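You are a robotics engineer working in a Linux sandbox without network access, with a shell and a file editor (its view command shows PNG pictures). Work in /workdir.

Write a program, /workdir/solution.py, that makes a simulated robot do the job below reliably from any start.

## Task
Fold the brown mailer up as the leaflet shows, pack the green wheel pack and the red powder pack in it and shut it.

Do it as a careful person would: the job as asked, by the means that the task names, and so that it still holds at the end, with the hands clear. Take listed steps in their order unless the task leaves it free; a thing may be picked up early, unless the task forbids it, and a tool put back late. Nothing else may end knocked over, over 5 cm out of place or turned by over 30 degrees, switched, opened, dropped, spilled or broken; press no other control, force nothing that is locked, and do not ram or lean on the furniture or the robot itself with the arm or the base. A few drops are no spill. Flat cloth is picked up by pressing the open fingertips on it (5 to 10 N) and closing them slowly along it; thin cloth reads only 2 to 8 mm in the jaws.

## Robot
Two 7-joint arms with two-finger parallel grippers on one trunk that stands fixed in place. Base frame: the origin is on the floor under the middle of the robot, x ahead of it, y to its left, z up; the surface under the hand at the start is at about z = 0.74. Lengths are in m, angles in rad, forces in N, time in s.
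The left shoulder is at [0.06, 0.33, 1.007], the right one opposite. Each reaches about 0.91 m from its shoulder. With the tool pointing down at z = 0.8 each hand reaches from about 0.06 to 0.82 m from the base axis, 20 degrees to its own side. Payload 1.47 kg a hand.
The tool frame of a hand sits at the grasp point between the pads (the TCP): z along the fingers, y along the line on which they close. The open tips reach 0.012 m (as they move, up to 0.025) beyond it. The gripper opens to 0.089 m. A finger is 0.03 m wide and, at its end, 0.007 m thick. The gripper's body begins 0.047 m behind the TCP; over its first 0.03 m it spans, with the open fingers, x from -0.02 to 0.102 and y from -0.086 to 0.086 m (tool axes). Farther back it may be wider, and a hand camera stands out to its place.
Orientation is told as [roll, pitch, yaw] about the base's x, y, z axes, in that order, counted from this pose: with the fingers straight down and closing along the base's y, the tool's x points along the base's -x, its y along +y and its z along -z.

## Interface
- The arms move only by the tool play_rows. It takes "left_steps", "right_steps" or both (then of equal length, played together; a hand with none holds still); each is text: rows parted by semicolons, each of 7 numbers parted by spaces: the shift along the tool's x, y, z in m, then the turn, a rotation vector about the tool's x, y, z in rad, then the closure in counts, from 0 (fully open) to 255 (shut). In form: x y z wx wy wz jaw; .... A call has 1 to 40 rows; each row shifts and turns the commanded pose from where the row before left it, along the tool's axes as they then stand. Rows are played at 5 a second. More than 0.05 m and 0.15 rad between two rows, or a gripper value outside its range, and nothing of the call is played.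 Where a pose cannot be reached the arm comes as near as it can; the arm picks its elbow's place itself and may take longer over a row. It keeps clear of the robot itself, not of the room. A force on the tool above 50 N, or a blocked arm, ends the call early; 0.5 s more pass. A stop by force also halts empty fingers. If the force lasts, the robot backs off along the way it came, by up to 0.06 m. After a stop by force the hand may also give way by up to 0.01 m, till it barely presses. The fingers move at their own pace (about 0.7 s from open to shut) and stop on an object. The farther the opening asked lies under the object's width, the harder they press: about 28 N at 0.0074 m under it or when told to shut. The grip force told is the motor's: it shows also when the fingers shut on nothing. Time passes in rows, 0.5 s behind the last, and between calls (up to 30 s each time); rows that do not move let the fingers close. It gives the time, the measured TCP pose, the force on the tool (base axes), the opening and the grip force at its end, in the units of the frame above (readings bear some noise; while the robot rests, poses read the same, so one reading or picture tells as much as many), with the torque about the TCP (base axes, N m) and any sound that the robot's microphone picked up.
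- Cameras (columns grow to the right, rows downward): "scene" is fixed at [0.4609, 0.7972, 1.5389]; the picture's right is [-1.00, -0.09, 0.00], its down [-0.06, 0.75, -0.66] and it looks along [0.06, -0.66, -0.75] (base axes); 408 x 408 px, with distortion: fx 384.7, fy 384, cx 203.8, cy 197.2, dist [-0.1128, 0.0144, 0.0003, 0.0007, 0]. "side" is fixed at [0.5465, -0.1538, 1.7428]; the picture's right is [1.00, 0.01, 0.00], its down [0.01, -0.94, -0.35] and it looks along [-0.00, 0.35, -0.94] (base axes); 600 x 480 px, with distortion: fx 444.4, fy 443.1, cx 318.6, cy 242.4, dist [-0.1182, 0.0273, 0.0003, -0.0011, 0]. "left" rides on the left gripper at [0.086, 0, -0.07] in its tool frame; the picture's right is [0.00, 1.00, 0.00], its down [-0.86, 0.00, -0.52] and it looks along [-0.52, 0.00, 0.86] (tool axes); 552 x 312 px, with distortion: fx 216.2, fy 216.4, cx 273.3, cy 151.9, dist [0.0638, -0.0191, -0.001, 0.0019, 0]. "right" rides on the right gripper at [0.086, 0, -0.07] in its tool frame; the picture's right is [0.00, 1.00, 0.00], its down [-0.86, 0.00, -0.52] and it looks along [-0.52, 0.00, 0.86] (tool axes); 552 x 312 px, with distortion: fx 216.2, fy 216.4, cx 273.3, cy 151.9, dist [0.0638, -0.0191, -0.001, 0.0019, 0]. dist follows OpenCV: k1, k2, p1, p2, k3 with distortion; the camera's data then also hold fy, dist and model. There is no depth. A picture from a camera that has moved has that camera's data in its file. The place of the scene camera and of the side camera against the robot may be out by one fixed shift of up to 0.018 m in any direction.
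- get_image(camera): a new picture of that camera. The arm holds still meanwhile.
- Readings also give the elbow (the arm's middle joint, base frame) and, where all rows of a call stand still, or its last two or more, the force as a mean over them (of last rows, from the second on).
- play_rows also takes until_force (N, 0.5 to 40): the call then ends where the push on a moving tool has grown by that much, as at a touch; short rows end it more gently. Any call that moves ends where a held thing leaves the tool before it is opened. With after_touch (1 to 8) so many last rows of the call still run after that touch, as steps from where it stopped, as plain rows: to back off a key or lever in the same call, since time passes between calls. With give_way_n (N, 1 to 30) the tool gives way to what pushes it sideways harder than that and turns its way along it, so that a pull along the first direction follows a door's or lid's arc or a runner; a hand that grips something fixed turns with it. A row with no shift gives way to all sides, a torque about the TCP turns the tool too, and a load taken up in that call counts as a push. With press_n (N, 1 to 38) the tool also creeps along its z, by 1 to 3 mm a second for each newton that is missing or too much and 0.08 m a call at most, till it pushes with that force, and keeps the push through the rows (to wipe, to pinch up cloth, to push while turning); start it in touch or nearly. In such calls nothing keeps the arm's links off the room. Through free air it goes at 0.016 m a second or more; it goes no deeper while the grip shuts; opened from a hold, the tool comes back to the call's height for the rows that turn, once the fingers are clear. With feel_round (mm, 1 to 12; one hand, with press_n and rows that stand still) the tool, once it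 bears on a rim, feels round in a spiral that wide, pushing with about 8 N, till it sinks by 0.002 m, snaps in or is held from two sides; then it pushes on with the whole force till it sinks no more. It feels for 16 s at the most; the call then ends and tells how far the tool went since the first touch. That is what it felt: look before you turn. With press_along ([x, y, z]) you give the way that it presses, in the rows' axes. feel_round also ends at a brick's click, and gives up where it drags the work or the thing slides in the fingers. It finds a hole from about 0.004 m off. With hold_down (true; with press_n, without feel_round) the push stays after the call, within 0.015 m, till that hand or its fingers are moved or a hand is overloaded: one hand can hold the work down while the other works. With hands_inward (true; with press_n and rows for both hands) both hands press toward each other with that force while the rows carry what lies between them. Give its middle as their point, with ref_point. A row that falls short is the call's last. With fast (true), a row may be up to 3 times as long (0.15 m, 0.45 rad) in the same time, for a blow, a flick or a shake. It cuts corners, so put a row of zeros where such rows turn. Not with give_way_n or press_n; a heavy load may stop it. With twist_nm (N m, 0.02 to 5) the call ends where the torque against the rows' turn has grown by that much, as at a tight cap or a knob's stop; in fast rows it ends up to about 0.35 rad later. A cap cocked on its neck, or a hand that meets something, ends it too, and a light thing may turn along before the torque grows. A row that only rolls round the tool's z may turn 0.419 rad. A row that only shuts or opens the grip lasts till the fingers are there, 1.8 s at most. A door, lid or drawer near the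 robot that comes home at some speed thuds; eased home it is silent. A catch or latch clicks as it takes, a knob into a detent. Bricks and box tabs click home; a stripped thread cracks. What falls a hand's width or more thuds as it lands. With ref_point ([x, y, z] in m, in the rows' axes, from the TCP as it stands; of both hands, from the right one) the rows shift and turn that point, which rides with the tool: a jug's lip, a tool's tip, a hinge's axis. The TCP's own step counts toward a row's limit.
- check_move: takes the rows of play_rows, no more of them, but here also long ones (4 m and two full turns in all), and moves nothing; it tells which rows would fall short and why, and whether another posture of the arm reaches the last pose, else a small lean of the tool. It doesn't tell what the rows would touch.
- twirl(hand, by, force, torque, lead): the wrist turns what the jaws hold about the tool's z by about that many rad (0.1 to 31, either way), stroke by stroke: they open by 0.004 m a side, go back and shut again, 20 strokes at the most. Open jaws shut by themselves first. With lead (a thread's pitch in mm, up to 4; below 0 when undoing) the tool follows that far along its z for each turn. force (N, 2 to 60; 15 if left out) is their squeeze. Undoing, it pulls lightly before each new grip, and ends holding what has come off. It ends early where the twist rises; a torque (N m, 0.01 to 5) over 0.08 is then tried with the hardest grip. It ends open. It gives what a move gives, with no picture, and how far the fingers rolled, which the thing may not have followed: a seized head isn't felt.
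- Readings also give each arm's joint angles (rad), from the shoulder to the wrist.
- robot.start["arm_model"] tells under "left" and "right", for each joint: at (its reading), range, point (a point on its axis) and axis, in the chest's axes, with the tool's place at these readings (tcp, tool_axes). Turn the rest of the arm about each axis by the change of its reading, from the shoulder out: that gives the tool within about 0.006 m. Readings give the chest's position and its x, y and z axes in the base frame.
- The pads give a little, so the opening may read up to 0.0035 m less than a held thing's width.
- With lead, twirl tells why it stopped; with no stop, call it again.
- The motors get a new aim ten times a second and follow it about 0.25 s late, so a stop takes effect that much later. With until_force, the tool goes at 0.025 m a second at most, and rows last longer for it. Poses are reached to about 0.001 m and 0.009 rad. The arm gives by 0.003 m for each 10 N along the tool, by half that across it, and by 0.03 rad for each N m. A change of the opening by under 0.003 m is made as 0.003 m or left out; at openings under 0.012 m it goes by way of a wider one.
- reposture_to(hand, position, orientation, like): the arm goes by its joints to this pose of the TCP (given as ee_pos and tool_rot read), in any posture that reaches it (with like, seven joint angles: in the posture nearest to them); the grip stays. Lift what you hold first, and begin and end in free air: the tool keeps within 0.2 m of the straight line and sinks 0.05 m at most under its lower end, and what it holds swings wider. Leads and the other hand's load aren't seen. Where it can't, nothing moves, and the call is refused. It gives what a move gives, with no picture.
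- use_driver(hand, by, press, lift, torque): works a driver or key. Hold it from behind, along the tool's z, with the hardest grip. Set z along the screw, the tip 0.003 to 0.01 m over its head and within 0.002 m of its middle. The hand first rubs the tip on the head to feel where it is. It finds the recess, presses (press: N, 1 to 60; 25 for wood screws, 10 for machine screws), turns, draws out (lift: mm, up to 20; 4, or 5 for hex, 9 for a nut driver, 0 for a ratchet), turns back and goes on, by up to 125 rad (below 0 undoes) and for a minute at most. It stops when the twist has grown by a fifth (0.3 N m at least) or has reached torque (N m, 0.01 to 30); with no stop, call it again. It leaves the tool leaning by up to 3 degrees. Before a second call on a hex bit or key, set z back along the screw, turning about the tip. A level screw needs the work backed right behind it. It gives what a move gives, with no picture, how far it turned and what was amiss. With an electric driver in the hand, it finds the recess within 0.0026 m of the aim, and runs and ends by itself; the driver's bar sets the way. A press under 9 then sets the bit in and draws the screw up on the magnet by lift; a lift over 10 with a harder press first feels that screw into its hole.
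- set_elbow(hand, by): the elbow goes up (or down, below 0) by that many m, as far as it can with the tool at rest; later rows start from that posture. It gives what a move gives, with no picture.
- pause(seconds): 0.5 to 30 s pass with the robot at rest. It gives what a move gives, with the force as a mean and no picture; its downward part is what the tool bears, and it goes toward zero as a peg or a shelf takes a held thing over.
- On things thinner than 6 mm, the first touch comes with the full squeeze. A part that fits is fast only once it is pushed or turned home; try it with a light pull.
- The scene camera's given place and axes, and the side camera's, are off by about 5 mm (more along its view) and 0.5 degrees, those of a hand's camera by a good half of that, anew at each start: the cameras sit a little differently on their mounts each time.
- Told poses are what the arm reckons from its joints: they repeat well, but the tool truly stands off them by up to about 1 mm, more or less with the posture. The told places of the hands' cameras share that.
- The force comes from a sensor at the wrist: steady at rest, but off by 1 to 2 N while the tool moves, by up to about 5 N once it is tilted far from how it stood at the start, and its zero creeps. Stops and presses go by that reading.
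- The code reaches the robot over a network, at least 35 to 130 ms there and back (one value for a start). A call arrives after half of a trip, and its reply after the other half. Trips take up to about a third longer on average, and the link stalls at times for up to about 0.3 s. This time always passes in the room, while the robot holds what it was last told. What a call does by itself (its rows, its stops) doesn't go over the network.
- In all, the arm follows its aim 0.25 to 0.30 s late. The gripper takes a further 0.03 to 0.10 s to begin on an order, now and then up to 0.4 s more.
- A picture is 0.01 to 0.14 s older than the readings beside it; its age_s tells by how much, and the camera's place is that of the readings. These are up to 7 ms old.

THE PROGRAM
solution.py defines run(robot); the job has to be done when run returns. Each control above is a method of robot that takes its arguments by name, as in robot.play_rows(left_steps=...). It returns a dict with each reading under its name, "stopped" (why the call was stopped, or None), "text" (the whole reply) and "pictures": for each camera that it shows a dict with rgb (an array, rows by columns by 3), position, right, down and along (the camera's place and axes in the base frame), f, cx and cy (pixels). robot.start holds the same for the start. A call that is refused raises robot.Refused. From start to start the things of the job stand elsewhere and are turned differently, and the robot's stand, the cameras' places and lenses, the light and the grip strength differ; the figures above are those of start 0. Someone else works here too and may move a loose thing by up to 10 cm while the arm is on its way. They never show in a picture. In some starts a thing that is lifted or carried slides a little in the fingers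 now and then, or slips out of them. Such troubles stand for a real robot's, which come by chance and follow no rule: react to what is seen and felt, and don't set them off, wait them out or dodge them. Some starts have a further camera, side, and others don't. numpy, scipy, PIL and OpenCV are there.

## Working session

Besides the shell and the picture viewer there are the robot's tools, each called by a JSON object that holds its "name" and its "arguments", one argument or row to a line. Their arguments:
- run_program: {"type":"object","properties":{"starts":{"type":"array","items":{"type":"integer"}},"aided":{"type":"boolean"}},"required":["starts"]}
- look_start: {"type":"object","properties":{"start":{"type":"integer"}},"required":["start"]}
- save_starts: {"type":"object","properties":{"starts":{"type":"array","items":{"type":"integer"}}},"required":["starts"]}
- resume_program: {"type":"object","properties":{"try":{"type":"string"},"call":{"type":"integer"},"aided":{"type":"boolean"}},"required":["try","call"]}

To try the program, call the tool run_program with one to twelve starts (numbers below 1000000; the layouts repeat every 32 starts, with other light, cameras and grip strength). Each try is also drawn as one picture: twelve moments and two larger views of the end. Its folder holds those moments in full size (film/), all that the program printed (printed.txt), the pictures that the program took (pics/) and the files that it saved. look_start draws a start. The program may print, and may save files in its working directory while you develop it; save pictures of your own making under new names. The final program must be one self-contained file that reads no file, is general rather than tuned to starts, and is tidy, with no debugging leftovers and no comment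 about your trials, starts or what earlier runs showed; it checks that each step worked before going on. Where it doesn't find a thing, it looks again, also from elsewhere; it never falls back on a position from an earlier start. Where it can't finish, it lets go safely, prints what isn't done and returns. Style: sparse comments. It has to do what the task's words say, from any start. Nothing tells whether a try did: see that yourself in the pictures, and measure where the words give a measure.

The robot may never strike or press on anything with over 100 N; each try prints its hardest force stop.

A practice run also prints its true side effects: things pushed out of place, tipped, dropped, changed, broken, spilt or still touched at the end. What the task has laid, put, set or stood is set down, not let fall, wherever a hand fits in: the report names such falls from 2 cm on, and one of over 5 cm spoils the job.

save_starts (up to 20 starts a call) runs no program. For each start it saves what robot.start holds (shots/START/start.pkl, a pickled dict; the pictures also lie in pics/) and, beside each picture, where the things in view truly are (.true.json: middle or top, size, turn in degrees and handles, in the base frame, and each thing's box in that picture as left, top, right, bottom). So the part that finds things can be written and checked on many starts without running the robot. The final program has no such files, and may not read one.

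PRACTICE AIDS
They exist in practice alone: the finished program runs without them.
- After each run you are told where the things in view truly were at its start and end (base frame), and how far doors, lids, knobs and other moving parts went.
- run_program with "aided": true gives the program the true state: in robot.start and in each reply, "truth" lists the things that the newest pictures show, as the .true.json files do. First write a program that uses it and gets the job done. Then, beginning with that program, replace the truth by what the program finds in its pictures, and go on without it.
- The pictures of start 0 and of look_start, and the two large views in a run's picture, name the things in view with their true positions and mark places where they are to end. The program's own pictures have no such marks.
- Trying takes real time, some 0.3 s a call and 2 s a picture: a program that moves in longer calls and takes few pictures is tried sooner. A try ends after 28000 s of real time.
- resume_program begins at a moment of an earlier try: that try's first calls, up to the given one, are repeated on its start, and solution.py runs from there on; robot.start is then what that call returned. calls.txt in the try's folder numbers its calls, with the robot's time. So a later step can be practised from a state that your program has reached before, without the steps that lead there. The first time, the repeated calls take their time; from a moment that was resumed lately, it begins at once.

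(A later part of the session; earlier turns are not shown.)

```bash
cd /workdir && cat lib0.py kin.py steps.py exp/e17.py mk.sh
```

```text
import numpy as np, cv2, pickle, os, time
from scipy.spatial.transform import Rotation as Rot

R0 = np.diag([-1.0, 1.0, -1.0])
HANDS = ("left", "right")
np.set_printoptions(precision=4, suppress=True, linewidth=200)

_log = open("log.txt", "w") if os.path.exists(".link") else None
_print = print
def print(*a, **k):
    _print(*a, file=_log, flush=True, **k)

def unit(v):
    v = np.asarray(v, float)
    return v / np.linalg.norm(v)

def rpy_to_R(rpy):
    return Rot.from_euler("xyz", rpy).as_matrix() @ R0

def R_to_rpy(R):
    return Rot.from_matrix(R @ R0.T).as_euler("xyz")

def frame(z, x):
    z = unit(z); x = np.asarray(x, float); x = unit(x - z * (x @ z))
    return np.column_stack([x, np.cross(z, x), z])

def rot(axis, a):
    return Rot.from_rotvec(unit(axis) * a).as_matrix()

class Arms:
    def __init__(self, robot):
        self.robot = robot
        self.last = robot.start
        self.cmd = {h: self.pose(h) for h in HANDS}
        self.jaw = {h: int(np.clip(255 * (1 - self.last[h + "_grip_width"] / 0.0888), 0, 255)) for h in HANDS}
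    def pose(self, h):
        return np.array(self.last[h + "_ee_pos"], float), rpy_to_R(self.last[h + "_tool_rot"])
    def force(self, h):
        return np.array(self.last[h + "_force"], float)
    def dense(self, h, way, step, turn):
        p, R = self.cmd[h]; j = self.jaw[h]; out = []
        for w in way:
            q, S = np.asarray(w[0], float), (w[1] if w[1] is not None else R)
            j = w[2] if len(w) > 2 and w[2] is not None else j
            rv = Rot.from_matrix(R.T @ S).as_rotvec()
            n = max(1, int(np.ceil(np.linalg.norm(q - p) / step - 1e-6)), int(np.ceil(np.linalg.norm(rv) / turn - 1e-6)))
            for i in range(1, n + 1):
                out.append((p + (q - p) * i / n, R @ Rot.from_rotvec(rv * i / n).as_matrix(), j))
            p, R = q, S
        return out
    def text(self, h, pts):
        p, R = self.cmd[h]; rows = []
        for q, S, j in pts:
            d = R.T @ (q - p); w = Rot.from_matrix(R.T @ S).as_rotvec()
            rows.append(" ".join("%.6f" % v for v in (*d, *w)) + " %d" % j)
            p, R = q, S
        return "; ".join(rows)
    def go(self, left=None, right=None, step=0.04, turn=0.14, **kw):
        ways = {h: self.dense(h, w, step, turn) for h, w in (("left", left), ("right", right)) if w}
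        n = max(len(w) for w in ways.values())
        for w in ways.values():
            w += [w[-1]] * (n - len(w))
        for i in range(0, n, 40):
            r = self.robot.play_rows(**{h + "_steps": self.text(h, w[i:i + 40]) for h, w in ways.items()}, **kw)
            self.last = r
            for h, w in ways.items():
                q, S, j = w[i:i + 40][-1]
                self.cmd[h] = (q, S); self.jaw[h] = j
            if r["stopped"] or "press_n" in kw:
                for h in ways: self.cmd[h] = self.pose(h)
            else:
                for h in ways:
                    if np.linalg.norm(self.force(h)) < 1.5:
                        p, R = self.pose(h); q, S = self.cmd[h]
                        self.cmd[h] = (q + 0.4 * (p - q), S @ Rot.from_rotvec(0.3 * Rot.from_matrix(S.T @ R).as_rotvec()).as_matrix())
            extra = [l for l in r["text"].split("\n") if not l.startswith(("t:", "left_", "right_", "chest", "left joints", "right joints"))]
            extra = [e for e in extra if "as much as was asked" not in e and "stops so far" not in e]
            if extra: print("  >>", [e[:200] for e in extra])
            if any("short" in l or "reach" in l for l in extra):
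                for h in ways: self.cmd[h] = self.pose(h)
                print([r[h + "_joint angles"] for h in HANDS])
                raise RuntimeError("short")
            if r["stopped"] and "held thing" in r["stopped"]:
                return self.go(**{h: w[-1:] for h, w in ways.items()}, step=step, turn=turn, **kw)
            if r["stopped"]:
                break
        return r
    def show(self, tag=""):
        s = "%s t=%.1f" % (tag, self.last["t"])
        for h in HANDS:
            p, R = self.pose(h); q, S = self.cmd[h]
            s += " | %s p=%s e=%s a=%.3f F=%s w=%.4f" % (h[0], p, np.round((p - q) * 1000, 1), Rot.from_matrix(R.T @ S).magnitude(), np.round(self.force(h), 1), self.last[h + "_grip_width"])
        print(s)
    def pic(self, cam):
        r = self.robot.get_image(camera=cam)
        self.lastpic = r
        if "truth" in r: self.last = dict(self.last, truth=r["truth"])
        return r["pictures"][cam]

def truth(r):
    return {t["name"].replace("brown mailer ", ""): t for t in r.get("truth", [])}

SHORT = {"front wall": "F", "back wall": "B", "lid": "LID", "tuck flap": "TUCK", "left front ear": "lfe", "right front ear": "rfe", "left back ear": "lbe", "right back ear": "rbe",
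         "left outer wall": "lo", "left wall top": "lt", "left inner wall": "li", "right outer wall": "ro", "right wall top": "rt", "right inner wall": "ri", "left lid wing": "lw", "right lid wing": "rw"}

def angles(r):
    T = truth(r); m = T.get("brown mailer")
    s = "M%s y%s t%s " % (m["centre"], m["yaw"], m["tilt"]) if m else ""
    if m and "lid" in T and "back wall" not in T:
        d = np.array(T["lid"]["pivot"]) - m["centre"]; y = np.radians(m["yaw"])
        s += "B~%.0f " % np.degrees(np.arctan2(d[2], -d[0] * np.sin(y) + d[1] * np.cos(y) - 0.054))
    return s + " ".join("%s=%.0f" % (v, T[k]["now"]) for k, v in SHORT.items() if k in T and abs(T[k]["now"]) > 0.5)

class Box:
    def __init__(self, x, y, yaw, z=0.74):
        self.o = np.array([x, y, z]); self.yaw = yaw; self.R = rot([0, 0, 1], yaw)
    def p(self, x, y, z):
        return self.o + self.R @ np.array([x, y, z]) / 1000
    def v(self, x, y, z):
        return self.R @ np.array([x, y, z], float)
    def inv(self, p):
        return self.R.T @ (np.asarray(p) - self.o) * 1000

def true_box(r):
    T = truth(r); m = T["brown mailer"]; yaw = np.radians(m["yaw"])
    for a, b in (("left inner wall", "right inner wall"), ("left wall top", "right wall top"), ("left outer wall", "right outer wall")):
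        if a in T and b in T:
            d = np.array(T[b]["pivot"]) - T[a]["pivot"]; yaw = np.arctan2(d[1], d[0]); break
    return Box(m["centre"][0], m["centre"][1], yaw)

TIP = 24.2
class Rig(Arms):
    """tip-based moves in the box frame (mm)"""
    def tcp(self, pt, R, off=(0, 0, 0)):
        return self.B.p(*pt) - R @ (np.array([0, 0, TIP]) + off) / 1000
    def tip(self, h, off=(0, 0, 0)):
        p, R = self.pose(h)
        return self.B.inv(p + R @ (np.array([0, 0, TIP]) + off) / 1000)
    def ori(self, z, x):
        return frame(self.B.v(*z), self.B.v(*x))
    def st(self, tag, hands=HANDS):
        s = "%-10s t=%.0f" % (tag, self.last["t"])
        for h in hands:
            p, R = self.pose(h); q, S = self.cmd[h]
            s += " %s%s F%s" % (h[0], np.round(self.tip(h), 1), np.round(self.B.R.T @ self.force(h), 1))
            e = np.linalg.norm(p - q) * 1000
            if e > 1.5: s += " ERR%.1f" % e
            if 0.0005 < self.last[h + "_grip_width"] < 0.088: s += " w%.1f" % (self.last[h + "_grip_width"] * 1000)
        if len(hands) == 1: s += " oF%s" % np.round(self.B.R.T @ self.force(HANDS[hands[0] == "left"]), 1)
        print(s, "|", angles(self.last))
    def one(self, h, way, **kw):
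        return self.go(**{h: way}, **kw)
    def still(self, h, n=2):
        return self.one(h, [self.cmd[h]] * n)
    def hold(self, h, pt, R, n=15, jaw=255):
        off = (0, 0, -12 if jaw == 0 else 0)
        self.one(h, [(self.tcp((pt[0], pt[1], pt[2] + 8), R, off), R, jaw)])
        self.one(h, [(self.tcp((pt[0], pt[1], pt[2] - 6), R, off), R, jaw)], until_force=3, step=0.002)
        self.one(h, [self.cmd[h]] * 5, press_n=n, press_along=list(R.T @ [0, 0, -1]), hold_down=True)
class Kin:
    def __init__(self, start, h):
        m = start["arm_model"][h]
        self.at = np.array(m["at"]); self.rng = np.array(m["range"])
        self.pt = np.array(m["point"]) + start["chest position"]; self.ax = np.array([unit(a) for a in m["axis"]])
        self.p0 = np.array(m["tcp"]) + start["chest position"]
        self.R0 = Rot.from_matrix(np.array(m["tool_axes"]).T).as_matrix()
    def fk(self, q):
        R = np.eye(3); t = np.zeros(3); P = []; X = []
        for a, c, d in zip(self.ax, self.pt, q - self.at):
            P.append(R @ c + t); X.append(R @ a)
            S = cv2.Rodrigues(a * d)[0]
            t = t + R @ (c - S @ c); R = R @ S
        return R @ self.p0 + t, R @ self.R0, np.array(P), np.array(X)
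    def ik(self, p, R, q, n=60):
        q = np.array(q, float)
        for _ in range(n):
            a, S, P, X = self.fk(q)
            e = np.r_[p - a, 0.3 * cv2.Rodrigues(R @ S.T)[0].ravel()]
            if np.linalg.norm(e) < 1e-4: break
            J = np.vstack([np.cross(X, a - P).T, 0.3 * X.T])
            dq = J.T @ np.linalg.solve(J @ J.T + 1e-4 * np.eye(6), e)
            q = np.clip(q + dq * min(1, 0.25 / np.abs(dq).max()), self.rng[:, 0], self.rng[:, 1])
        return q, np.linalg.norm(e)
    def solve(self, p, R, j7=None):
        """natural posture: elbow up, joint 3 near zero"""
        best = None
        d = p - self.pt[0]
        az = np.arctan2(d[1], d[0]) * np.sign(self.ax[0][2])
        for s7 in ((-2, 0, 2) if j7 is None else (j7,)):
            q = np.array([az, 0.2, 0, 1.7, 0, 1.2, s7])
            for _ in range(6):
                q[2] *= 0.3
                q, e = self.ik(p, R, q, 40)
            c = e * 1000 + abs(q[6]) * 0.1 + abs(q[2]) + 0.3 * abs(q[4])
            if best is None or c < best[0]: best = (c, q, e)
        return best[1], best[2]

def posture(A, h, p, R, j7=None):
    q, e = Kin(A.robot.start if "arm_model" in A.robot.start else START, h).solve(p, R, j7)
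    r = A.robot.reposture_to(hand=h, position=[float(v) for v in p], orientation=[float(v) for v in R_to_rpy(R)], like=[float(v) for v in q])
    A.last = r; A.cmd[h] = (np.array(p), R)
    print("posture", h, np.round(q, 2), round(e, 4), "got", r[h + "_joint angles"], r["stopped"])
START = pickle.load(open("/workdir/shots/16/start.pkl", "rb"))
SIDE = {"left": -1, "right": 1}
def sn(a): return np.sin(np.radians(a))
def cs(a): return np.cos(np.radians(a))

class Job(Rig):
    def tool(self, h, cam, out=0, fwd=0):
        """cam: direction of the camera side (deg; 0 back, 90 inward, 180 front, -90 outward); out: wrist leans outward; fwd: wrist leans to the front"""
        s = SIDE[h]
        R = frame([0, 0, -1], [-s * sn(cam), cs(cam), 0])
        return self.B.R @ rot([1, 0, 0], np.radians(fwd)) @ rot([0, 1, 0], s * np.radians(out)) @ R
    def w(self, h, x, y, z, R, jaw=255, off=(0, 0, 0)):
        s = SIDE[h]
        return (self.tcp((s * x, y, z), R, np.array(off, float) * [1, s, 1]), R, jaw)
    def at(self, h, off=(0, 0, 0)):
        s = SIDE[h]
        return self.tip(h, np.array(off, float) * [1, s, 1]) * [s, 1, 1]
    def look(self):
        self.B = true_box(self.last)
    def touch(self, h, depth=12, f=2.5, d=(0, 0, -1)):
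        p, R = self.cmd[h]
        r = self.one(h, [(p + np.array(d) * depth / 1000, R)], until_force=f, step=0.002)
        return bool(r["stopped"])
    def press(self, h, n=15):
        assert self.touch(h, 20)
        R = self.cmd[h][1]
        self.one(h, [self.cmd[h]] * 7, press_n=n, press_along=list(R.T @ [0, 0, -1]), hold_down=True)
    def up(self, h, dz, **k):
        p, R = self.cmd[h]
        self.one(h, [(p + [0, 0, dz / 1000], R)], **k)

PAIRS = [((131.5, -55), (-131.5, 55)), ((-131.5, -55), (131.5, 55)), ((-131.5, -55), (72, 214)), ((131.5, -55), (-72, 214))]
SHOULDER = {"left": np.array([0.06, 0.33]), "right": np.array([0.06, -0.33])}
def wrap(a): return (a + np.pi) % (2 * np.pi) - np.pi
def between(a, b, f):
    c = a.p(0, 60, 0) * (1 - f) + b.p(0, 60, 0) * f; yaw = a.yaw + f * wrap(b.yaw - a.yaw)
    o = c - rot([0, 0, 1], yaw) @ [0, 0.06, 0]
    return Box(o[0], o[1], yaw)

def plan_stroke(B, T):
    best = None
    for pair in PAIRS:
        for seats in (pair, pair[::-1]):
            for f in (1, .8, .6, .4):
                m = 1
                for g in np.linspace(0, f, 6):
                    C = between(B, T, g); P = [C.p(*(np.array(s) + 12 * np.sign(s)), 0) for s in seats]
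                    m = min([m, P[0][1] - P[1][1] - 0.17] + [0.70 - np.linalg.norm(p[:2] - SHOULDER[h]) for p, h in zip(P, HANDS)])
                if m > 0 and (best is None or f + m > best[0]): best = (f + m, seats, f)
    return best

def place(A, x=0.48):
    T = Box(x, 0, -np.pi / 2)
    for _ in range(3):
        A.look(); B = A.B
        if np.linalg.norm(B.o - T.o) < 0.012 and abs(wrap(B.yaw - T.yaw)) < 0.06: return
        _, seats, f = plan_stroke(B, T); print("stroke", seats, f)
        mid = between(B, T, f / 2)
        q = np.round(wrap(-mid.yaw) / (np.pi / 2)) * np.pi / 2
        half = np.abs(rot([0, 0, 1], q)[:2, :2]) @ [15, 6]
        def way(s, C, gap, z):
            R = C.R @ frame([0, 0, -1], [np.cos(q), np.sin(q), 0])
            return (C.p(*(np.array(s) + np.sign(s) * (half + gap)), z) - R[:, 2] * TIP / 1000, R, 255)
        z0 = {}
        for h, s in zip(HANDS, seats):
            w = way(s, B, 6, 120); posture(A, h, w[0], w[1])
            A.one(h, [way(s, B, 6, 6)]); A.touch(h); z0[h] = A.tip(h)[2]
        A.st("seated")
        A.go(**{h: [way(s, B, 1, z0[h])] + [way(s, between(B, T, g), 1, z0[h]) for g in np.linspace(0, f, 25)] for h, s in zip(HANDS, seats)})
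        C = between(B, T, f); A.st("moved")
        A.go(**{h: [way(s, C, 6, z0[h] + 1), way(s, C, 6, 120)] for h, s in zip(HANDS, seats)})
        A.look(); print("got", A.B.o, np.degrees(A.B.yaw), "want", C.o, np.degrees(C.yaw))

def hold_flap(A, h):
    R = A.tool(h, -90, 10)
    A.one(h, [A.w(h, 170, 0, 70, R, 70), A.w(h, 170, 0, 8, R, 70)])
    A.press(h, 20); A.st("hold", [h]); A.look()

def hold_floor(A, h, x, y, out, fwd, n=20):
    R = A.tool(h, -90, out, fwd)
    A.one(h, [A.w(h, x, y, 100, R), A.w(h, x, y, 12, R)])
    A.press(h, n); A.st("hold", [h]); A.look()

def tipz(g): return -30 + np.sqrt(55 ** 2 - (g / 2 - 9.3) ** 2)
def jaw_of(g): return int(round(255 * (1 - g / 88.8)))

class Lid:
    """poses of the right fingertip's corner behind the far edge of the right wing"""
    off = (-15, -5.5, 0)
    def __init__(self, A):
        self.A = A; self.x0, self.L, self.z0 = 78.7, 95.9, .6
    def ori(self, yaw, back, roll):
        n = self.A.B.v(.34, .94, 0); e = self.A.B.v(.94, -.34, 0)
        return rot([0, 0, 1], np.radians(yaw)) @ rot(e, -np.radians(back)) @ rot(n, np.radians(roll)) @ frame([0, 0, -1], n)
    def P(self, b, k, R, dz=0, dy=0):
        t = b + k
        return self.A.w("right", self.x0, 54 + 63 * cs(b) + self.L * cs(t) - dy, self.z0 + 63 * sn(b) + self.L * sn(t) - dz, R, 255, self.off)
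    def Q(self, b, k, dz=None, dy=None):
        t = b + k
        R = self.ori(np.interp(t, [30, 70], [-4, 15]), np.interp(t, [40, 90], [15, 5]), 32)
        return self.P(b, k, R, np.interp(t, [50, 90], [0, 8]) if dz is None else dz, np.interp(t, [16, 30], [.7, 0]) if dy is None else dy)

def back_lift(A):
    h = "right"; C = Lid(A); off = C.off; X = 78; Y = 212
    n = A.B.v(.34, .94, 0)
    R = C.ori(10, 0, 0)
    posture(A, h, A.w(h, 130, 180, 120, R)[0], R)
    A.one(h, [A.w(h, X + 1.7, Y + 5, 60, R, 255, off)]); A.pic("right")
    A.one(h, [A.w(h, X + 1.7, Y + 5, 5, R, 255, off)])
    assert A.touch(h); C.z0 = A.at(h, off)[2]; A.st("table", [h])
    along = lambda t: dict(press_n=3.5, press_along=list(A.cmd[h][1].T @ (-n * cs(t) - [0, 0, sn(t)])))
    A.one(h, [A.w(h, X, Y, C.z0, R, 255, off)] * 6, **along(0)); A.st("edge", [h])
    C.x0, y0, _ = A.at(h, off); C.L = y0 - 117
    for ks in (np.arange(.5, 4.1, .5), np.arange(4.5, 8.1, .5)):
        A.one(h, [C.P(k, k, C.ori(10, np.interp(k, [3, 8], [0, 15]), np.interp(k, [1, 8], [0, 32])), 0, 1) for k in ks], **along(ks[3] * 1.5)); A.st("lid%d" % ks[-1], [h])
    A.one(h, [C.P(8, 8, C.ori(y, 15, 32), 0, 1.3) for y in (7, 4, 1, -2, -4)], **along(10)); A.st("walk", [h])
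    K = lambda b: np.interp(b, [8, 25], [8, 17])
    A.one(h, [C.Q(b, K(b)) for b in [*range(9, 21, 1), *range(22, 46, 2), *range(48, 67, 3)]]); A.st("b66", [h])
    A.one(h, [C.Q(b, 10, 8, -3) for b in range(66, 17, -6)]); A.st("free", [h])

def back_fold(A):
    h = "right"; C = Lid(A)
    A.one(h, [C.Q(b, 14, 8, 0) for b in [*range(18, 60, 3), *range(60, 129, 4)]]); A.st("b128", [h])
    A.last = A.robot.pause(seconds=20)
    A.one(h, [C.Q(b, 10, 8, 0) for b in range(128, 55, -8)]); A.st("free", [h])
    A.one(h, [A.w(h, 190, 130, 150, A.cmd[h][1]), A.w(h, 190, -60, 150, A.cmd[h][1])])

UP = np.array([0, 0, 1.])
def rd(axis, a): return rot(axis, np.radians(a))

class Pad:
    """the outer finger's pad of an open hand, facing an edge whose outward direction is d (box frame)"""
    def __init__(self, A, h, d, cam, g=50, high=1):
        self.A, self.h, self.g = A, h, g
        self.D = A.B.v(d[0], d[1], 0); self.e = np.cross(UP, self.D); self.R0 = A.tool(h, cam)
        self.sy = np.sign(self.R0[:, 1] @ self.D); self.high = high; self.sx = np.sign(self.R0[:, 0] @ self.e) * high
        self.d = np.array([d[0], d[1], 0.]); self.eb = np.cross(UP, self.d) * high
    def ori(self, lean, roll=0, yaw=0):
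        return rd(UP, yaw * self.high) @ rd(self.e, lean) @ rd(self.D, roll * self.high) @ self.R0
    def local(self, u=0, v=0):
        return np.array([u * self.sx, self.sy * self.g / 2, tipz(self.g) - v]) / 1000
    def __call__(self, pt, lean, roll=0, yaw=0, u=0, v=0):
        R = self.ori(lean, roll, yaw)
        return self.A.B.p(*pt) - R @ self.local(u, v), R, jaw_of(self.g)
    def now(self, u=0, v=0):
        p, R = self.A.pose(self.h)
        return self.A.B.inv(p + R @ self.local(u, v))
    def push(self, n, t=0):
        return dict(press_n=n, press_along=list(self.A.cmd[self.h][1].T @ (-self.D * cs(t) - UP * sn(t))))

I = np.interp
def pry(A, P, edge, L, top=28, n=5.5):
    """edge: point of the card's edge where the high corner of the pad is set"""
    h = P.h; edge = np.array([*edge, 0.]); W = 14
    A.one(h, [P(edge + 5 * P.d + 60 * UP, 6, 0, 5, W), P(edge + 5 * P.d + 6 * UP, 6, 0, 5, W)])
    A.touch(h, 9); z0 = P.now(W)[2]; A.st("table %.1f" % z0, [h])
    A.one(h, [P(edge + P.d * .5 + z0 * UP, 6, 0, 5, W)] * 5, **P.push(n * .8))
    edge = P.now(W); A.st("edge %s" % np.round(edge, 1), [h])
    arc = lambda z: z * UP - P.d * (L - np.sqrt(L * L - z * z))
    way = [P(edge + arc(z), I(z, [2, 13], [6, 16]), I(z, [2, 13], [0, 18]), 5, W) for z in np.linspace(1.3, 13, 10)]
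    way += [P(edge + arc(13), 16, 18, y, W) for y in (3.3, 1.5)]
    low = A.B.inv(way[-1][0] + way[-1][1] @ P.local(-W, 6)) - arc(9)
    way += [P(low + arc(9), 16, 18, y, -W, 6) for y in (-.7, -3)]
    way += [P(low + arc(z), I(z, [9, 20], [16, 30]), I(z, [12, top], [18, 6]), -3, -W, 6) for z in np.arange(10.4, top + .1, 1.45)]
    A.one(h, way[:18], **P.push(n)); A.st("over", [h])
    off = A.pose(h)[0] - way[17][0]
    A.one(h, [(p + off, R, j) for p, R, j in way[18:]], **P.push(n * .7, 10)); A.st("pried", [h])

def hold_at(A, h, x, y, R, g, n, z=14):
    off = (0, 0, tipz(g) - TIP)
    A.one(h, [(A.tcp((x, y, 80), R, off), R, jaw_of(g)), (A.tcp((x, y, z), R, off), R, jaw_of(g))])
    A.press(h, n); A.st("hold", [h]); A.look()

def front_wall(A, dwell=20):
    R = A.tool("left", -90, 18, -5)
    posture(A, "left", A.w("left", 15, 26, 120, R)[0], R)
    hold_at(A, "left", -5, 15, R, 0, 22)
    h = "right"; P = Pad(A, h, (0, -1), -90, 50, -1); L = 62.7
    w = P((40, -125, 110), 6); posture(A, h, w[0], w[1])
    pry(A, P, (28, -116.7), 66)
    A.look(); P = Pad(A, h, (0, -1), -90, 50, -1)
    def at(t):
        x = I(t, [30, 90], [43, 58])
        if t <= 60: return P((x, -54 - L * cs(t) - 1.5 * sn(t), 1.5 + L * sn(t) - 1.5 * cs(t)), 30, v=I(t, [30, 45], [6, 9]))
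        return P((x, -54 - 53.7 * cs(t) - 1.5 * sn(t), 1.5 + 53.7 * sn(t) - 1.5 * cs(t)), 30)
    A.one(h, [at(t) for t in [*range(30, 60, 3), *range(60, 130, 6), 131, 135, 138, 141]]); A.st("f141", [h])
    A.last = A.robot.pause(seconds=dwell)
    A.one(h, [at(t) for t in range(135, 69, -10)] + [P((58, -85, 100), 15)]); A.st("free", [h])

def ear_pose(A, h, sy, e, b=79, gap=0):
    s = SIDE[h]
    R = A.tool(h, 180, I(e, [50, 110], [46, 25]), I(e, [30, 90], [0, 10])) if sy > 0 else A.tool(h, 180, 25, 0)
    r = I(e, [40, 100, 120, 150], [40, 26, 26, 34])
    u = np.array([0, sy * cs(b), sn(b)]); nrm = np.array([0, -sy * sn(b), cs(b)]); X = np.array([s, 0, 0.])
    d = X * cs(e) + nrm * sn(e); back = X * sn(e) - nrm * cs(e)
    c = np.array([s * 80, sy * 54, 1.5]) + u * 22 + d * r + back * (1.5 + gap)
    bt = R.T @ A.B.v(*back)
    return A.tcp(c, R, [-15 * np.clip(bt[0] * 4, -1, 1), -6 * np.clip(bt[1] * 4, -1, 1), 0]), R, 255

def ears(A, h, top=150, dwell=10):
    s = SIDE[h]
    for sy in (1, -1):
        p, R, _ = ear_pose(A, h, sy, 0, gap=14)
        out = A.B.v(s * .06, 0, .06)
        if sy > 0: posture(A, h, p + out + [0, 0, .03], R)
        A.one(h, [(p + out, R, 255), (p, R, 255)])
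        A.one(h, [ear_pose(A, h, sy, e) for e in range(0, top + 1, 6)]); A.st("e%d" % top, [h]); A.pic(h)
        A.last = A.robot.pause(seconds=dwell)
        A.one(h, [ear_pose(A, h, sy, e) for e in range(top - 10, 55, -12)])
        p, R, _ = A.cmd[h] + (0,)
        A.one(h, [(p + A.B.v(s * .05, 0, .06), R)]); A.pic(h); A.st("free", [h])

def side_raise(A, h):
    s = SIDE[h]; P = Pad(A, h, (s, 0), 0, 50, -s)
    w = P((s * 225, 0, 130), 6); posture(A, h, w[0], w[1])
    pry(A, P, (s * 215.3, -14), 125, 30, 4)
    A.look(); P = Pad(A, h, (s, 0), 0, 50, -s)
    def at(t):
        if t <= 60: return P((s * (83.3 + 130 * cs(t) + 1.5 * sn(t)), 0, 1.5 + 130 * sn(t) - 1.5 * cs(t)), 30, v=I(t, [15, 40], [6, 13]))
        return P((s * (83.3 + 117 * cs(t) + 1.5 * sn(t)), 0, 1.5 + 117 * sn(t) - 1.5 * cs(t)), 30)
    A.one(h, [at(t) for t in np.arange(15, 46, 2)]); A.pic(h); A.st("s45", [h])
    A.one(h, [at(t) for t in range(48, 73, 3)]); A.pic(h); A.st("s72", [h])
    A.one(h, [at(t) for t in range(75, 94, 3)]); A.pic(h); A.st("s93", [h])
    A.one(h, [P((s * 130, 0, 105), 30), P((s * 200, 0, 110), 20), P((s * 250, 0, 150), 10)]); A.pic(h); A.st("free", [h])

def lead(A, h, x, z, out, g=28, fwd=4, y=0, yaw=0):
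    """pose with the pad's tip edge of the inner finger at x, z"""
    s = SIDE[h]; R = A.tool(h, 180 + yaw, out, fwd); sy = np.sign(R[:, 1] @ A.B.v(-s, 0, 0))
    return A.B.p(s * x, y, z) - R @ np.array([0, sy * g / 2, tipz(g)]) / 1000, R, jaw_of(g)

def side_roll(A, h):
    s = SIDE[h]
    def push(t):
        return lead(A, h, 83.3 + 132 * cs(t) + 9, I(t, [30, 60, 80, 90], [52, 100, 108, 97]), 8, yaw=I(t, [40, 80], [YAW, 0]))
    w = lead(A, h, 225, 150, 8, yaw=YAW); posture(A, h, w[0], w[1], -2.5)
    A.one(h, [lead(A, h, 225, 52, 8, yaw=YAW)])
    A.one(h, [push(t) for t in range(30, 91, 4)]); A.pic(h); A.st("up", [h])
    over = lambda f: lead(A, h, 83 - 24 * sn(f) + 8.5 * cs(f), 65.5 + 31 * cs(f) + 1.5 * sn(f), 8)
    A.one(h, [over(f) for f in range(0, 46, 5)]); A.pic(h); A.st("o45", [h])
    A.one(h, [over(f) for f in range(50, 91, 5)]); A.pic(h); A.st("o90", [h])
    A.one(h, [lead(A, h, 59, z, 8) for z in range(64, 45, -3)]); A.pic(h); A.st("z46", [h])
    A.one(h, [lead(A, h, 59, z, I(z, [25, 46], [0, 8])) for z in range(43, 24, -3)]); A.pic(h); A.st("z25", [h])
    for g in (22, 16, 11, 6):
        A.one(h, [lead(A, h, min(87 - g, 77), 25, 0, g)] * 3); A.pic(h); A.st("g%d" % g, [h])
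YAW = -22
def run(robot):
    A = Job(robot); A.look()
    side_raise(A, "right"); A.look()
    side_roll(A, "right")
    A.one("right", [lead(A, "right", 65, 25, 0, 30), lead(A, "right", 65, 25, 0, 30), lead(A, "right", 65, 110, 0, 30)]); A.pic("right"); A.st("end")
#!/bin/bash
cat "$@" > /workdir/solution.py
```

```bash
cd /workdir && cat runs/034_start4/log.txt | cut -c1-220; cat mont.py; python3 mont.py v/m.png 3 552 runs/034_start4/pics/{100,105,107,109,112,114,116,122,125}_right.png; cat runs/034_start4/calls.txt | tail -50 | cut -c1-120
```

```text
posture right [ 0.22  0.1  -0.    2.14  0.13  0.89  0.05] 0.0 got [0.101, 0.101, 0.124, 2.142, 0.117, 0.887, 0.063] None
table 0.9  t=201 r[196.5   2.4   1.9] F[-0.1 -0.3  0.1] w49.5 oF[-4.2 -0.2 18.9] | M[0.503, -0.004, 0.741] y-85.0 t0 F=69 B=71 LID=1 lfe=-1 rfe=95 lbe=-1 rbe=77
edge [213.6 -14.4   0.9] t=203 r[189.9   1.9   1.9] F[ 3.3 -0.4  0.2] w50.3 oF[-4.4 -0.3 19.2] | M[0.503, -0.004, 0.741] y-85.0 t0 F=69 B=71 LID=1 lfe=-1 rfe=95 lbe=-1 rbe=77
over       t=207 r[188.3  -2.1  23.7] F[4.2 0.4 0.2] w50.7 oF[-4.1  0.1 18.6] | M[0.503, -0.004, 0.741] y-85.0 t0 F=69 B=71 LID=1 lfe=-1 rfe=95 lbe=-1 rbe=77 ro=4 rt=4 ri=4
pried      t=209 r[182.4  -1.5  39.7] F[2.1 0.7 0.3] w50.3 oF[-4.1 -0.2 19.1] | M[0.503, -0.004, 0.741] y-85.0 t0 F=69 B=71 LID=1 lfe=-1 rfe=95 lbe=-1 rbe=77 ro=10 rt=7 ri=6
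s45        t=214 r[147.7  -0.7  91.4] F[ 0.5  0.6 -1. ] w49.9 oF[-4.8 -1.  20.8] | M[0.503, -0.004, 0.741] y-85.0 t0 F=69 B=71 lfe=-1 rfe=95 lbe=-1 rbe=77 ro=35 rt=10 ri=9 rw=38
s72        t=216 r[ 98.7  -0.2 123.5] F[ 1.  -0.2  0.1] w49.9 oF[-4.6 -1.  20.7] | M[0.503, -0.004, 0.741] y-85.0 t0 F=69 B=71 lfe=-1 rfe=95 lbe=-1 rbe=79 ro=65 rt=8 ri=7 rw=38
s93        t=218 r[ 56.3  -0.  129.9] F[ 0.2 -0.1  0. ] w49.9 oF[-4.6 -1.  20.8] | M[0.503, -0.004, 0.741] y-85.0 t0 F=69 B=71 LID=1 lfe=-1 rfe=95 lbe=-1 ro=87 rt=7 ri=6 rw=38
free       t=221 r[223.9   0.1 152.1] F[-0.2  0.3  0. ] w49.5 oF[-4.6 -0.9 20.7] | M[0.503, -0.004, 0.741] y-85.0 t0 F=69 B=71 LID=1 lfe=-1 rfe=95 lbe=-1 rbe=77 ri=1
posture right [ 0.13  0.   -0.    2.23  0.18  0.85 -2.84] 0.0 got [-0.072, 0.002, 0.206, 2.227, 0.178, 0.841, -2.831] None
up         t=231 r[107.2  -0.2  95.4] F[0.6 0.4 0.1] w27.7 oF[-4.2 -0.9 20.8] | M[0.503, -0.004, 0.741] y-85.0 t0 F=69 B=71 lfe=-1 rfe=95 lbe=-1 rbe=90 ro=90 rt=4 ri=4 rw=38
o45        t=233 r[86.5  0.6 88.1] F[1.3 0.9 2.2] w27.7 oF[-4.  -0.7 20.4] | M[0.503, -0.004, 0.741] y-85.0 t0 F=69 B=70 lfe=-1 rfe=107 lbe=-1 rbe=108 ro=96 rt=13 ri=11 rw=38
o90        t=236 r[72.   0.9 68.8] F[0.7 0.  5.4] ERR3.4 w28.1 oF[-3.7 -0.3 19.9] | M[0.503, -0.004, 0.741] y-85.0 t0 F=69 B=68 lfe=-1 rfe=116 lbe=-1 rbe=115 ro=98 rt=61 ri=14 rw=38
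z46        t=238 r[63.6  1.4 57.5] F[-7.  -4.4 20.4] ERR15.5 w32.8 oF[-3.4  0.2 19.5] | M[0.503, -0.005, 0.741] y-85.0 t0 F=68 B=68 lfe=-1 rfe=116 lbe=-1 rbe=116 ro=98 rt=60 ri=47 rw=38
z25        t=241 r[69.8  3.7 35. ] F[-1.3  0.5 13.9] ERR10.5 w44.9 oF[-3.3 -0.  19.7] | M[0.503, -0.005, 0.741] y-85.0 t0 F=66 B=67 lfe=-1 rfe=89 lbe=-1 rbe=89 ro=89 rt=48 ri=97 rw=38
g22        t=242 r[69.9  3.7 35.1] F[-4.   1.5 13.1] ERR11.6 w44.5 oF[-3.2 -0.1 19.9] | M[0.503, -0.005, 0.741] y-85.0 t0 F=66 B=67 lfe=-1 rfe=89 lbe=-1 rbe=89 ro=89 rt=46 ri=100 rw=38
g16        t=244 r[70.   3.7 35.1] F[-8.5  3.6 11.2] ERR13.3 w44.1 oF[-3.1 -0.2 19.9] | M[0.503, -0.005, 0.741] y-85.0 t0 F=66 B=67 lfe=-1 rfe=89 lbe=-1 rbe=89 ro=89 rt=45 ri=102 rw=38
g11        t=245 r[71.1  3.6 34.8] F[-10.4   3.8  10.7] ERR14.1 w44.1 oF[-1.4  0.3 19.2] | M[0.503, -0.006, 0.741] y-85.0 t0 F=66 B=67 lfe=-1 rfe=89 lbe=-1 rbe=89 ro=89 rt=44 ri=103 rw=38
g6         t=246 r[71.2  3.6 34.8] F[-8.5  3.6 11.1] ERR13.2 w44.1 oF[-1.2  0.3 19.3] | M[0.503, -0.006, 0.741] y-85.0 t0 F=66 B=67 lfe=-1 rfe=89 lbe=-1 rbe=89 ro=89 rt=43 ri=104 rw=38
  >> ['stopped in row 5 (right hand): the held thing left the tool; the commanded pose is now the measured one']
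end        t=250 l[-30.4  -0.9   6.5] F[ 0.1 -1.8 20.3] ERR4.4 r[ 80.2   0.3 110.9] F[0.4 0.8 0.1] w28.9 | M[0.501, -0.01, 0.741] y-85.0 t0 F=66 B=68 lfe=-1 rfe=90 lbe=-1 rbe=77 lo=1 ro=56 rt=31 ri=60 rw=38
import sys
from PIL import Image, ImageDraw
# usage: mont.py out cols width files...
out,cols,w=sys.argv[1],int(sys.argv[2]),int(sys.argv[3])
ims=[]
for f in sys.argv[4:]:
    crop=None
    if '@' in f:
        f,c=f.split('@'); crop=tuple(int(x) for x in c.split(','))
    im=Image.open(f).convert('RGB')
    if crop: im=im.crop(crop)
    im=im.resize((w,int(im.height*w/im.width)),Image.LANCZOS)
    ImageDraw.Draw(im).text((4,4),f.split('/')[-1][:-4],fill=(255,0,0))
    ims.append(im)
rows=[ims[i:i+cols] for i in range(0,len(ims),cols)]
H=sum(max(i.height for i in r) for r in rows)
W=Image.new('RGB',(w*cols,H)); y=0
for r in rows:
    for k,i in enumerate(r): W.paste(i,(k*w,y))
    y+=max(i.height for i in r)
W.save(out)
47 156.7 s play_rows
48 156.8 s get_image
49 167.4 s pause
50 170.4 s play_rows
51 171.4 s play_rows
52 171.4 s get_image
53 174.2 s play_rows
54 180.1 s play_rows
55 180.1 s get_image
56 190.7 s pause
57 192.9 s play_rows
58 193.9 s play_rows
59 194.0 s get_image
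60 198.0 s reposture_to
61 199.4 s play_rows
62 201.0 s play_rows
63 202.6 s play_rows
64 206.8 s play_rows
65 209.4 s play_rows
66 213.5 s play_rows
67 213.5 s get_image
68 216.1 s play_rows
69 216.2 s get_image
70 218.2 s play_rows
71 218.3 s get_image
72 220.9 s play_rows
73 221.0 s get_image
74 224.9 s reposture_to
75 226.8 s play_rows
76 230.7 s play_rows
77 230.7 s get_image
78 233.4 s play_rows
79 233.4 s get_image
80 235.9 s play_rows
81 235.9 s get_image
82 238.5 s play_rows
83 238.6 s get_image
84 241.1 s play_rows
85 241.2 s get_image
86 242.4 s play_rows
87 242.5 s get_image
88 243.7 s play_rows
89 243.8 s get_image
90 245.0 s play_rows
91 245.1 s get_image
92 246.3 s play_rows
93 246.3 s get_image
94 248.7 s play_rows
95 249.5 s play_rows
96 249.6 s get_image
```

View /workdir/v/m.png

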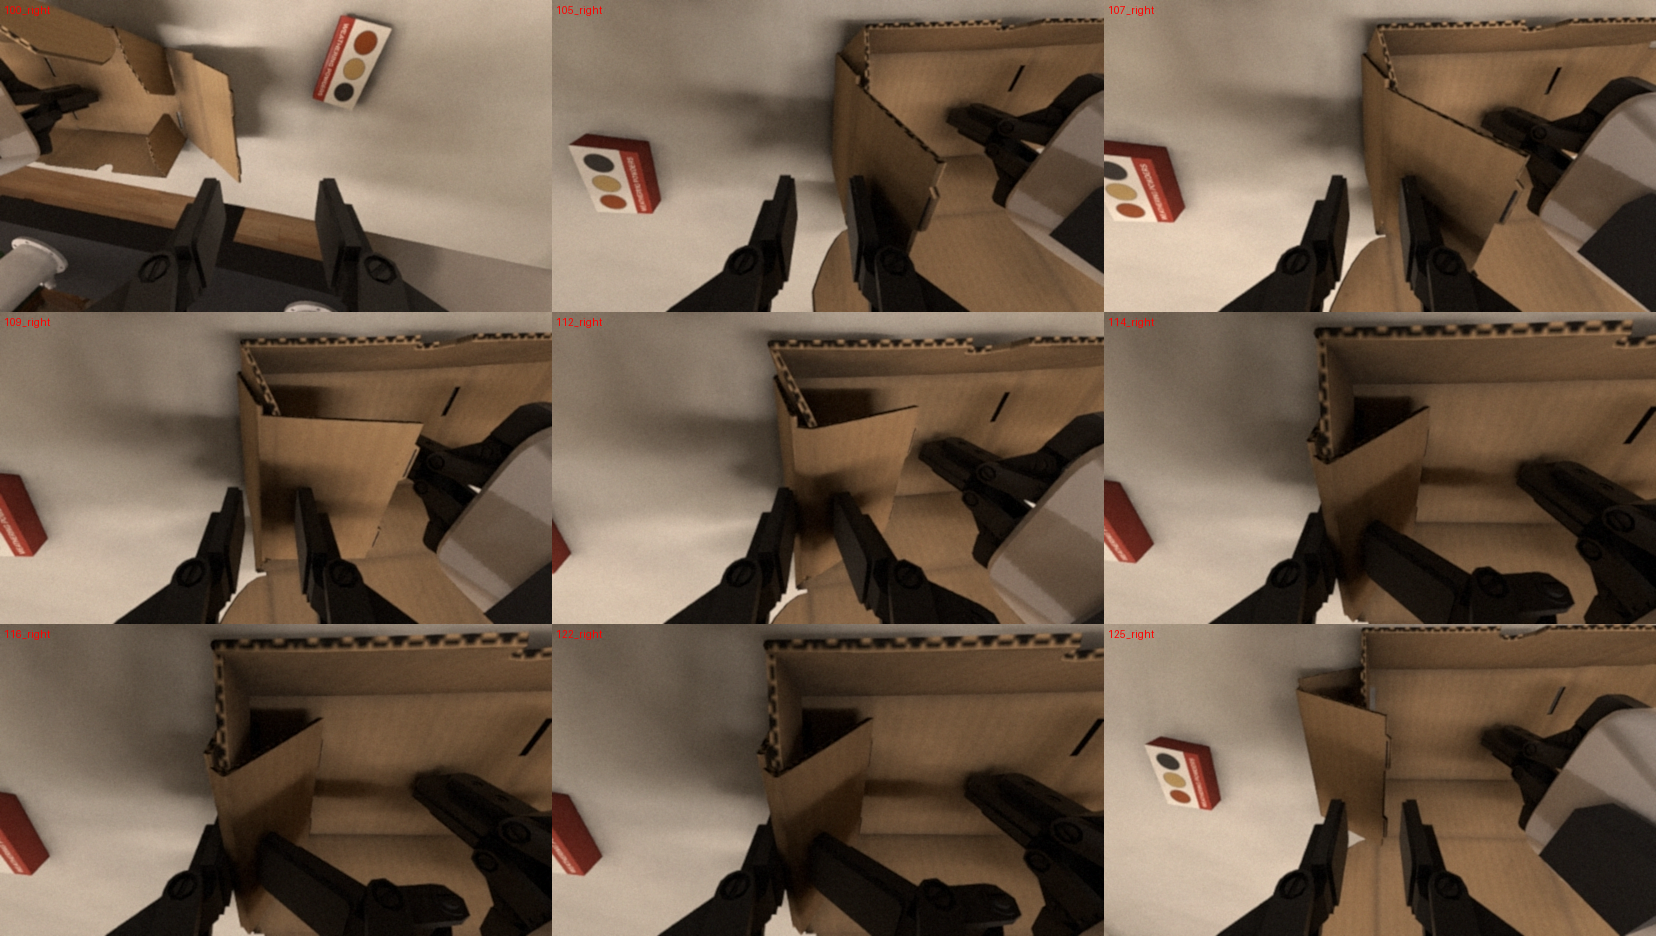

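View /workdir/runs/034_start4/film.png

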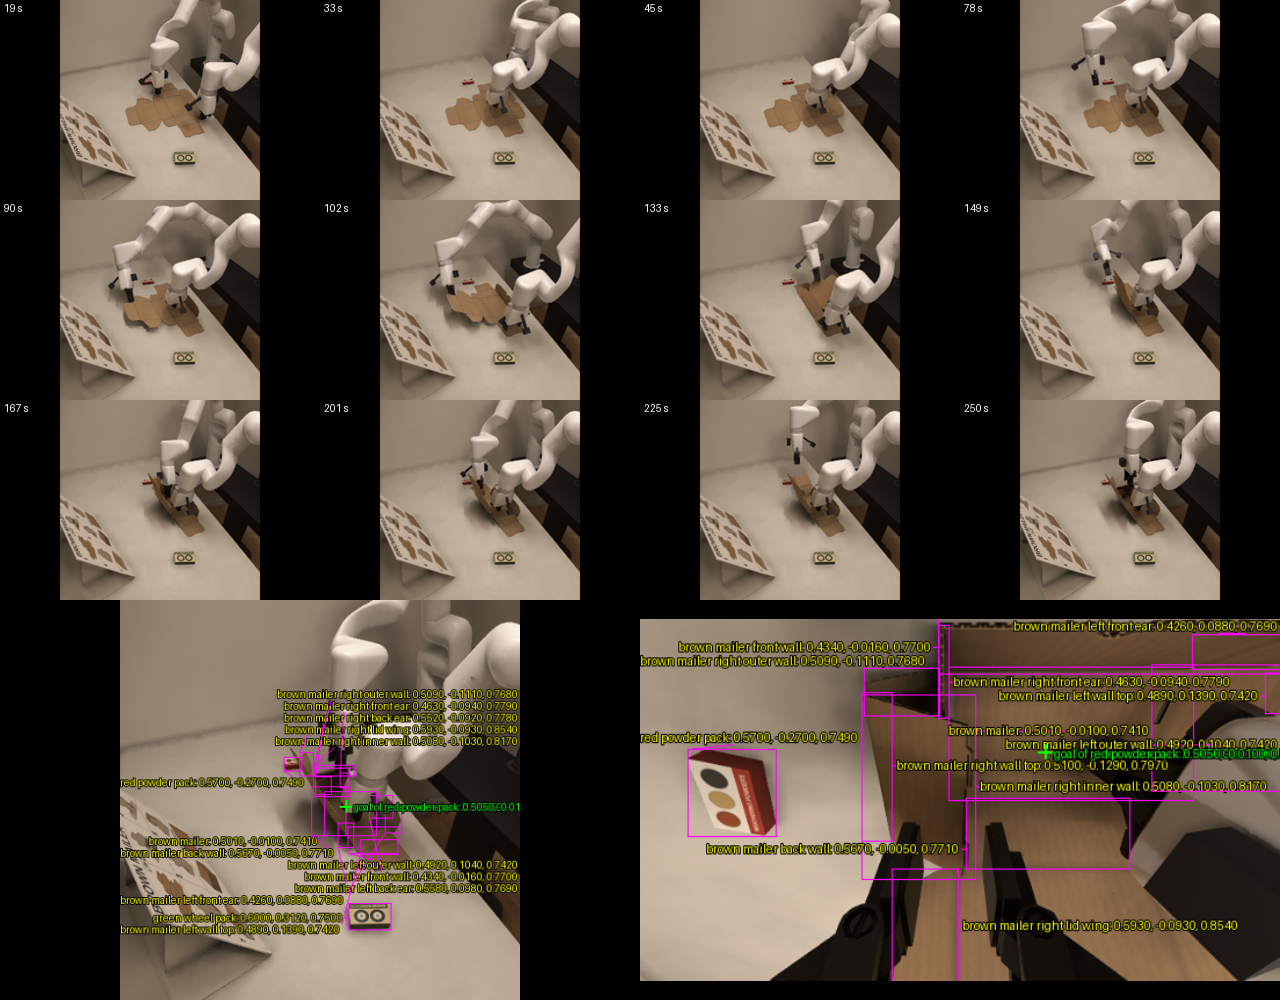

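```bash
cd /workdir
cat model.py coll.py t2.py; cat exp/e16.py
```

```text
def mirrored(half):
    return half + [(-x, y) for x, y in half[::-1]]

def build_panels():
    """name: (parent, point on its crease, crease axis, outline); flat blank, mm"""
    notch = [(11 * cs(a), -116.7 + 10 * sn(a)) for a in (0, 30, 60)]
    corner = [(45.5 + 22 * cs(a), 257 + 22 * sn(a)) for a in (0, 22, 45, 68, 90)]
    T = {"floor": (None, (0, 0), (1, 0), mirrored([(83.3, -54), (83.3, 54)])),
         "front": ("floor", (0, -54), (-1, 0), mirrored([(81, -54), (81, -116.7)] + notch)),
         "back": ("floor", (0, 54), (1, 0), mirrored([(81, 54), (81, 117)])),
         "lid": ("back", (0, 117), (1, 0), mirrored([(72.5, 117), (72.5, 222)])),
         "tuck": ("lid", (0, 222), (1, 0), mirrored([(67.5, 222)] + corner))}
    ear = [(80, 58), (128, 58), (131.5, 61), (131.5, 98), (106, 112), (80, 114)]
    parts = {"ear_front": ("front", 80, [(x, -y) for x, y in ear]), "ear_back": ("back", 80, ear),
             "wing": ("lid", 72, [(72, 120), (86, 125), (100, 135), (113, 149), (125, 165), (125, 195), (72, 214)]),
             "outer": ("floor", 83.3, [(83.3, -55), (146.3, -55), (146.3, 55), (83.3, 55)]),
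             "top": ("outer", 146.3, [(146.3, -52), (153, -52), (153, 52), (146.3, 52)]),
             "inner": ("top", 153, [(153, -52), (215.3, -49), (215.3, 49), (153, 52)])}
    for s in (-1, 1):
        for name, (parent, x, outline) in parts.items():
            T[name, s] = ((parent, s) if parent in parts else parent, (s * x, 0), (0, -s), [(s * u, v) for u, v in outline])
    return T

PANELS = build_panels()

def panel_frames(folds):
    """place of each panel's flat coordinates in the box frame, for crease angles in degrees"""
    F = {}
    for name, (parent, c, axis, _) in PANELS.items():
        R, t = F[parent] if parent else (np.eye(3), np.array([0, 0, 1.5]))
        S = cv2.Rodrigues(np.array([*axis, 0.]) * np.radians(folds.get(name, 0)))[0]; c = np.array([*c, 0.])
        F[name] = (R @ S, t + R @ (c - S @ c))
    return F
import os; os.chdir('/workdir')
exec(open('lib0.py').read()); exec(open('kin.py').read()); exec(open('steps.py').read()); exec(open('model.py').read())
from scipy.spatial import cKDTree
def boxpts(lo, hi, d=4):
    g = [np.linspace(a, b, max(2, int(abs(b - a) / d) + 1)) for a, b in zip(lo, hi)]
    P = np.stack(np.meshgrid(*g), -1).reshape(-1, 3)
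    return P[np.any((P == lo) | (P == hi), 1)]
def rod(a, b, r, hx, d=5):
    out = []
    for f in np.linspace(0, 1, max(2, int(np.linalg.norm(np.subtract(a, b)) / d))):
        c = np.array(a) * (1 - f) + np.array(b) * f
        out += [(x, c[0] + r * cs(t), c[1] + r * sn(t)) for x in (-hx, 0, hx) for t in range(0, 360, 45)]
    return np.array(out)
def gripper(g):
    t = tipz(g); G = {}
    for s in (-1, 1):
        m = np.array([1, s, 1])
        G["tip%+d" % s] = np.vstack([boxpts((-15, g / 2, t - 17), (15, g / 2 + 6, t), 2), boxpts((-15, g / 2, t - 36), (15, g / 2 + 9.5, t - 17), 3)]) * m
        G["link%+d" % s] = np.vstack([rod((g / 2 + 7, t - 40), (g / 2 + 26, t - 61), 7, 10), rod((g / 2 + 26, t - 61), (35, -91), 8, 12), rod((g / 2 + 11, t - 46), (20, -76), 7, 19)]) * m
    G["body"] = np.vstack([boxpts((-20, -30, -70), (20, 30, -47), 6), boxpts((-37, -48, -150), (37, 48, -70), 7), boxpts((-72, -18, -142), (-37, 18, -95), 6)])
    G["wrist"] = np.array([(45 * cs(a), 45 * sn(a), z) for a in range(0, 360, 15) for z in range(-300, -149, 10)])
    G["cam"] = np.vstack([boxpts((70, -21, -88), (104, 21, -55), 5), np.linspace((37, 0, -150), (90, 0, -88), 15)])
    return G
def hand_pts(B, w):
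    p, R, j = w; g = 88.8 * (1 - j / 255)
    return {k: (B.R.T @ ((p - B.o)[:, None] * 1000 + R @ v.T)).T for k, v in gripper(g).items()}
def pdist(P, R, t, poly):
    q = (P - t) @ R; poly = np.array(poly, np.float32)
    a = poly; b = np.roll(poly, -1, 0); d = b - a
    u = np.clip(((q[:, None, :2] - a) * d).sum(-1) / (d * d).sum(-1), 0, 1)
    e = np.linalg.norm(q[:, None, :2] - a - u[..., None] * d, axis=-1).min(1)
    cr = ((a[:, 1] > q[:, None, 1]) != (b[:, 1] > q[:, None, 1])) & (q[:, None, 0] < d[:, 0] * (q[:, None, 1] - a[:, 1]) / np.where(d[:, 1] == 0, 1e-9, d[:, 1]) + a[:, 0])
    e[cr.sum(1) % 2 == 1] = 0
    return np.hypot(e, q[:, 2]) - 1.5
def check(B, hands, folds, lim=8):
    F = panel_frames(folds); H = [hand_pts(B, w) for w in hands]; out = []
    for i, h in enumerate(H):
        for k, P in h.items():
            if P[:, 2].min() < lim and not k.startswith("tip"): out.append("%d%s-table %.0f" % (i, k, P[:, 2].min()))
            for n, (R, t) in F.items():
                d = pdist(P, R, t, PANELS[n][3]).min()
                if d < lim: out.append("%d%s-%s %.0f" % (i, k, n if isinstance(n, str) else n[0] + "LR"[n[1] > 0], d))
    if len(H) == 2:
        for k, P in H[0].items():
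            T = cKDTree(P)
            for l, Q in H[1].items():
                d = T.query(Q)[0].min()
                if d < 2 * lim: out.append("%s|%s %.0f" % (k, l, d))
    return out
def view(B, hands, folds, S=1.3):
    F = panel_frames(folds); ims = []
    for ax, o in (((0, 2), (260, 280)), ((1, 2), (200, 280)), ((0, 1), (260, 150))):
        im = np.full((int(300 * S), int((520 if ax[0] == 0 else 400) * S), 3), 255, np.uint8)
        pr = lambda P: np.int32(np.stack([(P[:, ax[0]] + o[0]) * S, (o[1] - P[:, ax[1]]) * S], 1))
        for w, c in zip(hands, ((200, 120, 0), (0, 0, 220))):
            for P in hand_pts(B, w).values():
                for u in pr(P): cv2.circle(im, tuple(map(int, u)), 0, c)
        for n, (R, t) in F.items():
            cv2.polylines(im, [pr(np.c_[PANELS[n][3], np.zeros(len(PANELS[n][3]))] @ R.T + t)], True, (0, 90, 0), 1, cv2.LINE_AA)
        ims.append(im)
    return np.hstack(ims)
class Fake(Job):
    def __init__(self): self.B = Box(.48, 0, -np.pi / 2)
A = Fake()
KIN = {h: Kin(START, h) for h in HANDS}
def ikinfo(h, w):
    q, e = KIN[h].solve(w[0], w[1]); return "q%s e%.4f" % (np.round(q, 1), e)
exec(open('/workdir/coll.py').read())
for h in HANDS:
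  for yaw in (-22,0): 
    for x,z in ((225,52),(120,108),(91,97),(59,60)):
        w=lead(A,h,x,z,8,yaw=yaw); print(h,yaw,x,np.round(KIN[h].solve(w[0],w[1],-2.5)[0],2))
def run(robot):
    A = Job(robot); A.look()
    front_wall(A)
    A.look(); back_lift(A)
    A.up("left", 80); hold_flap(A, "left")
    back_fold(A)
    A.up("left", 90)
    hold_at(A, "left", -35, 0, A.tool("left", -90, 15), 0, 20)
    ears(A, "right")
```

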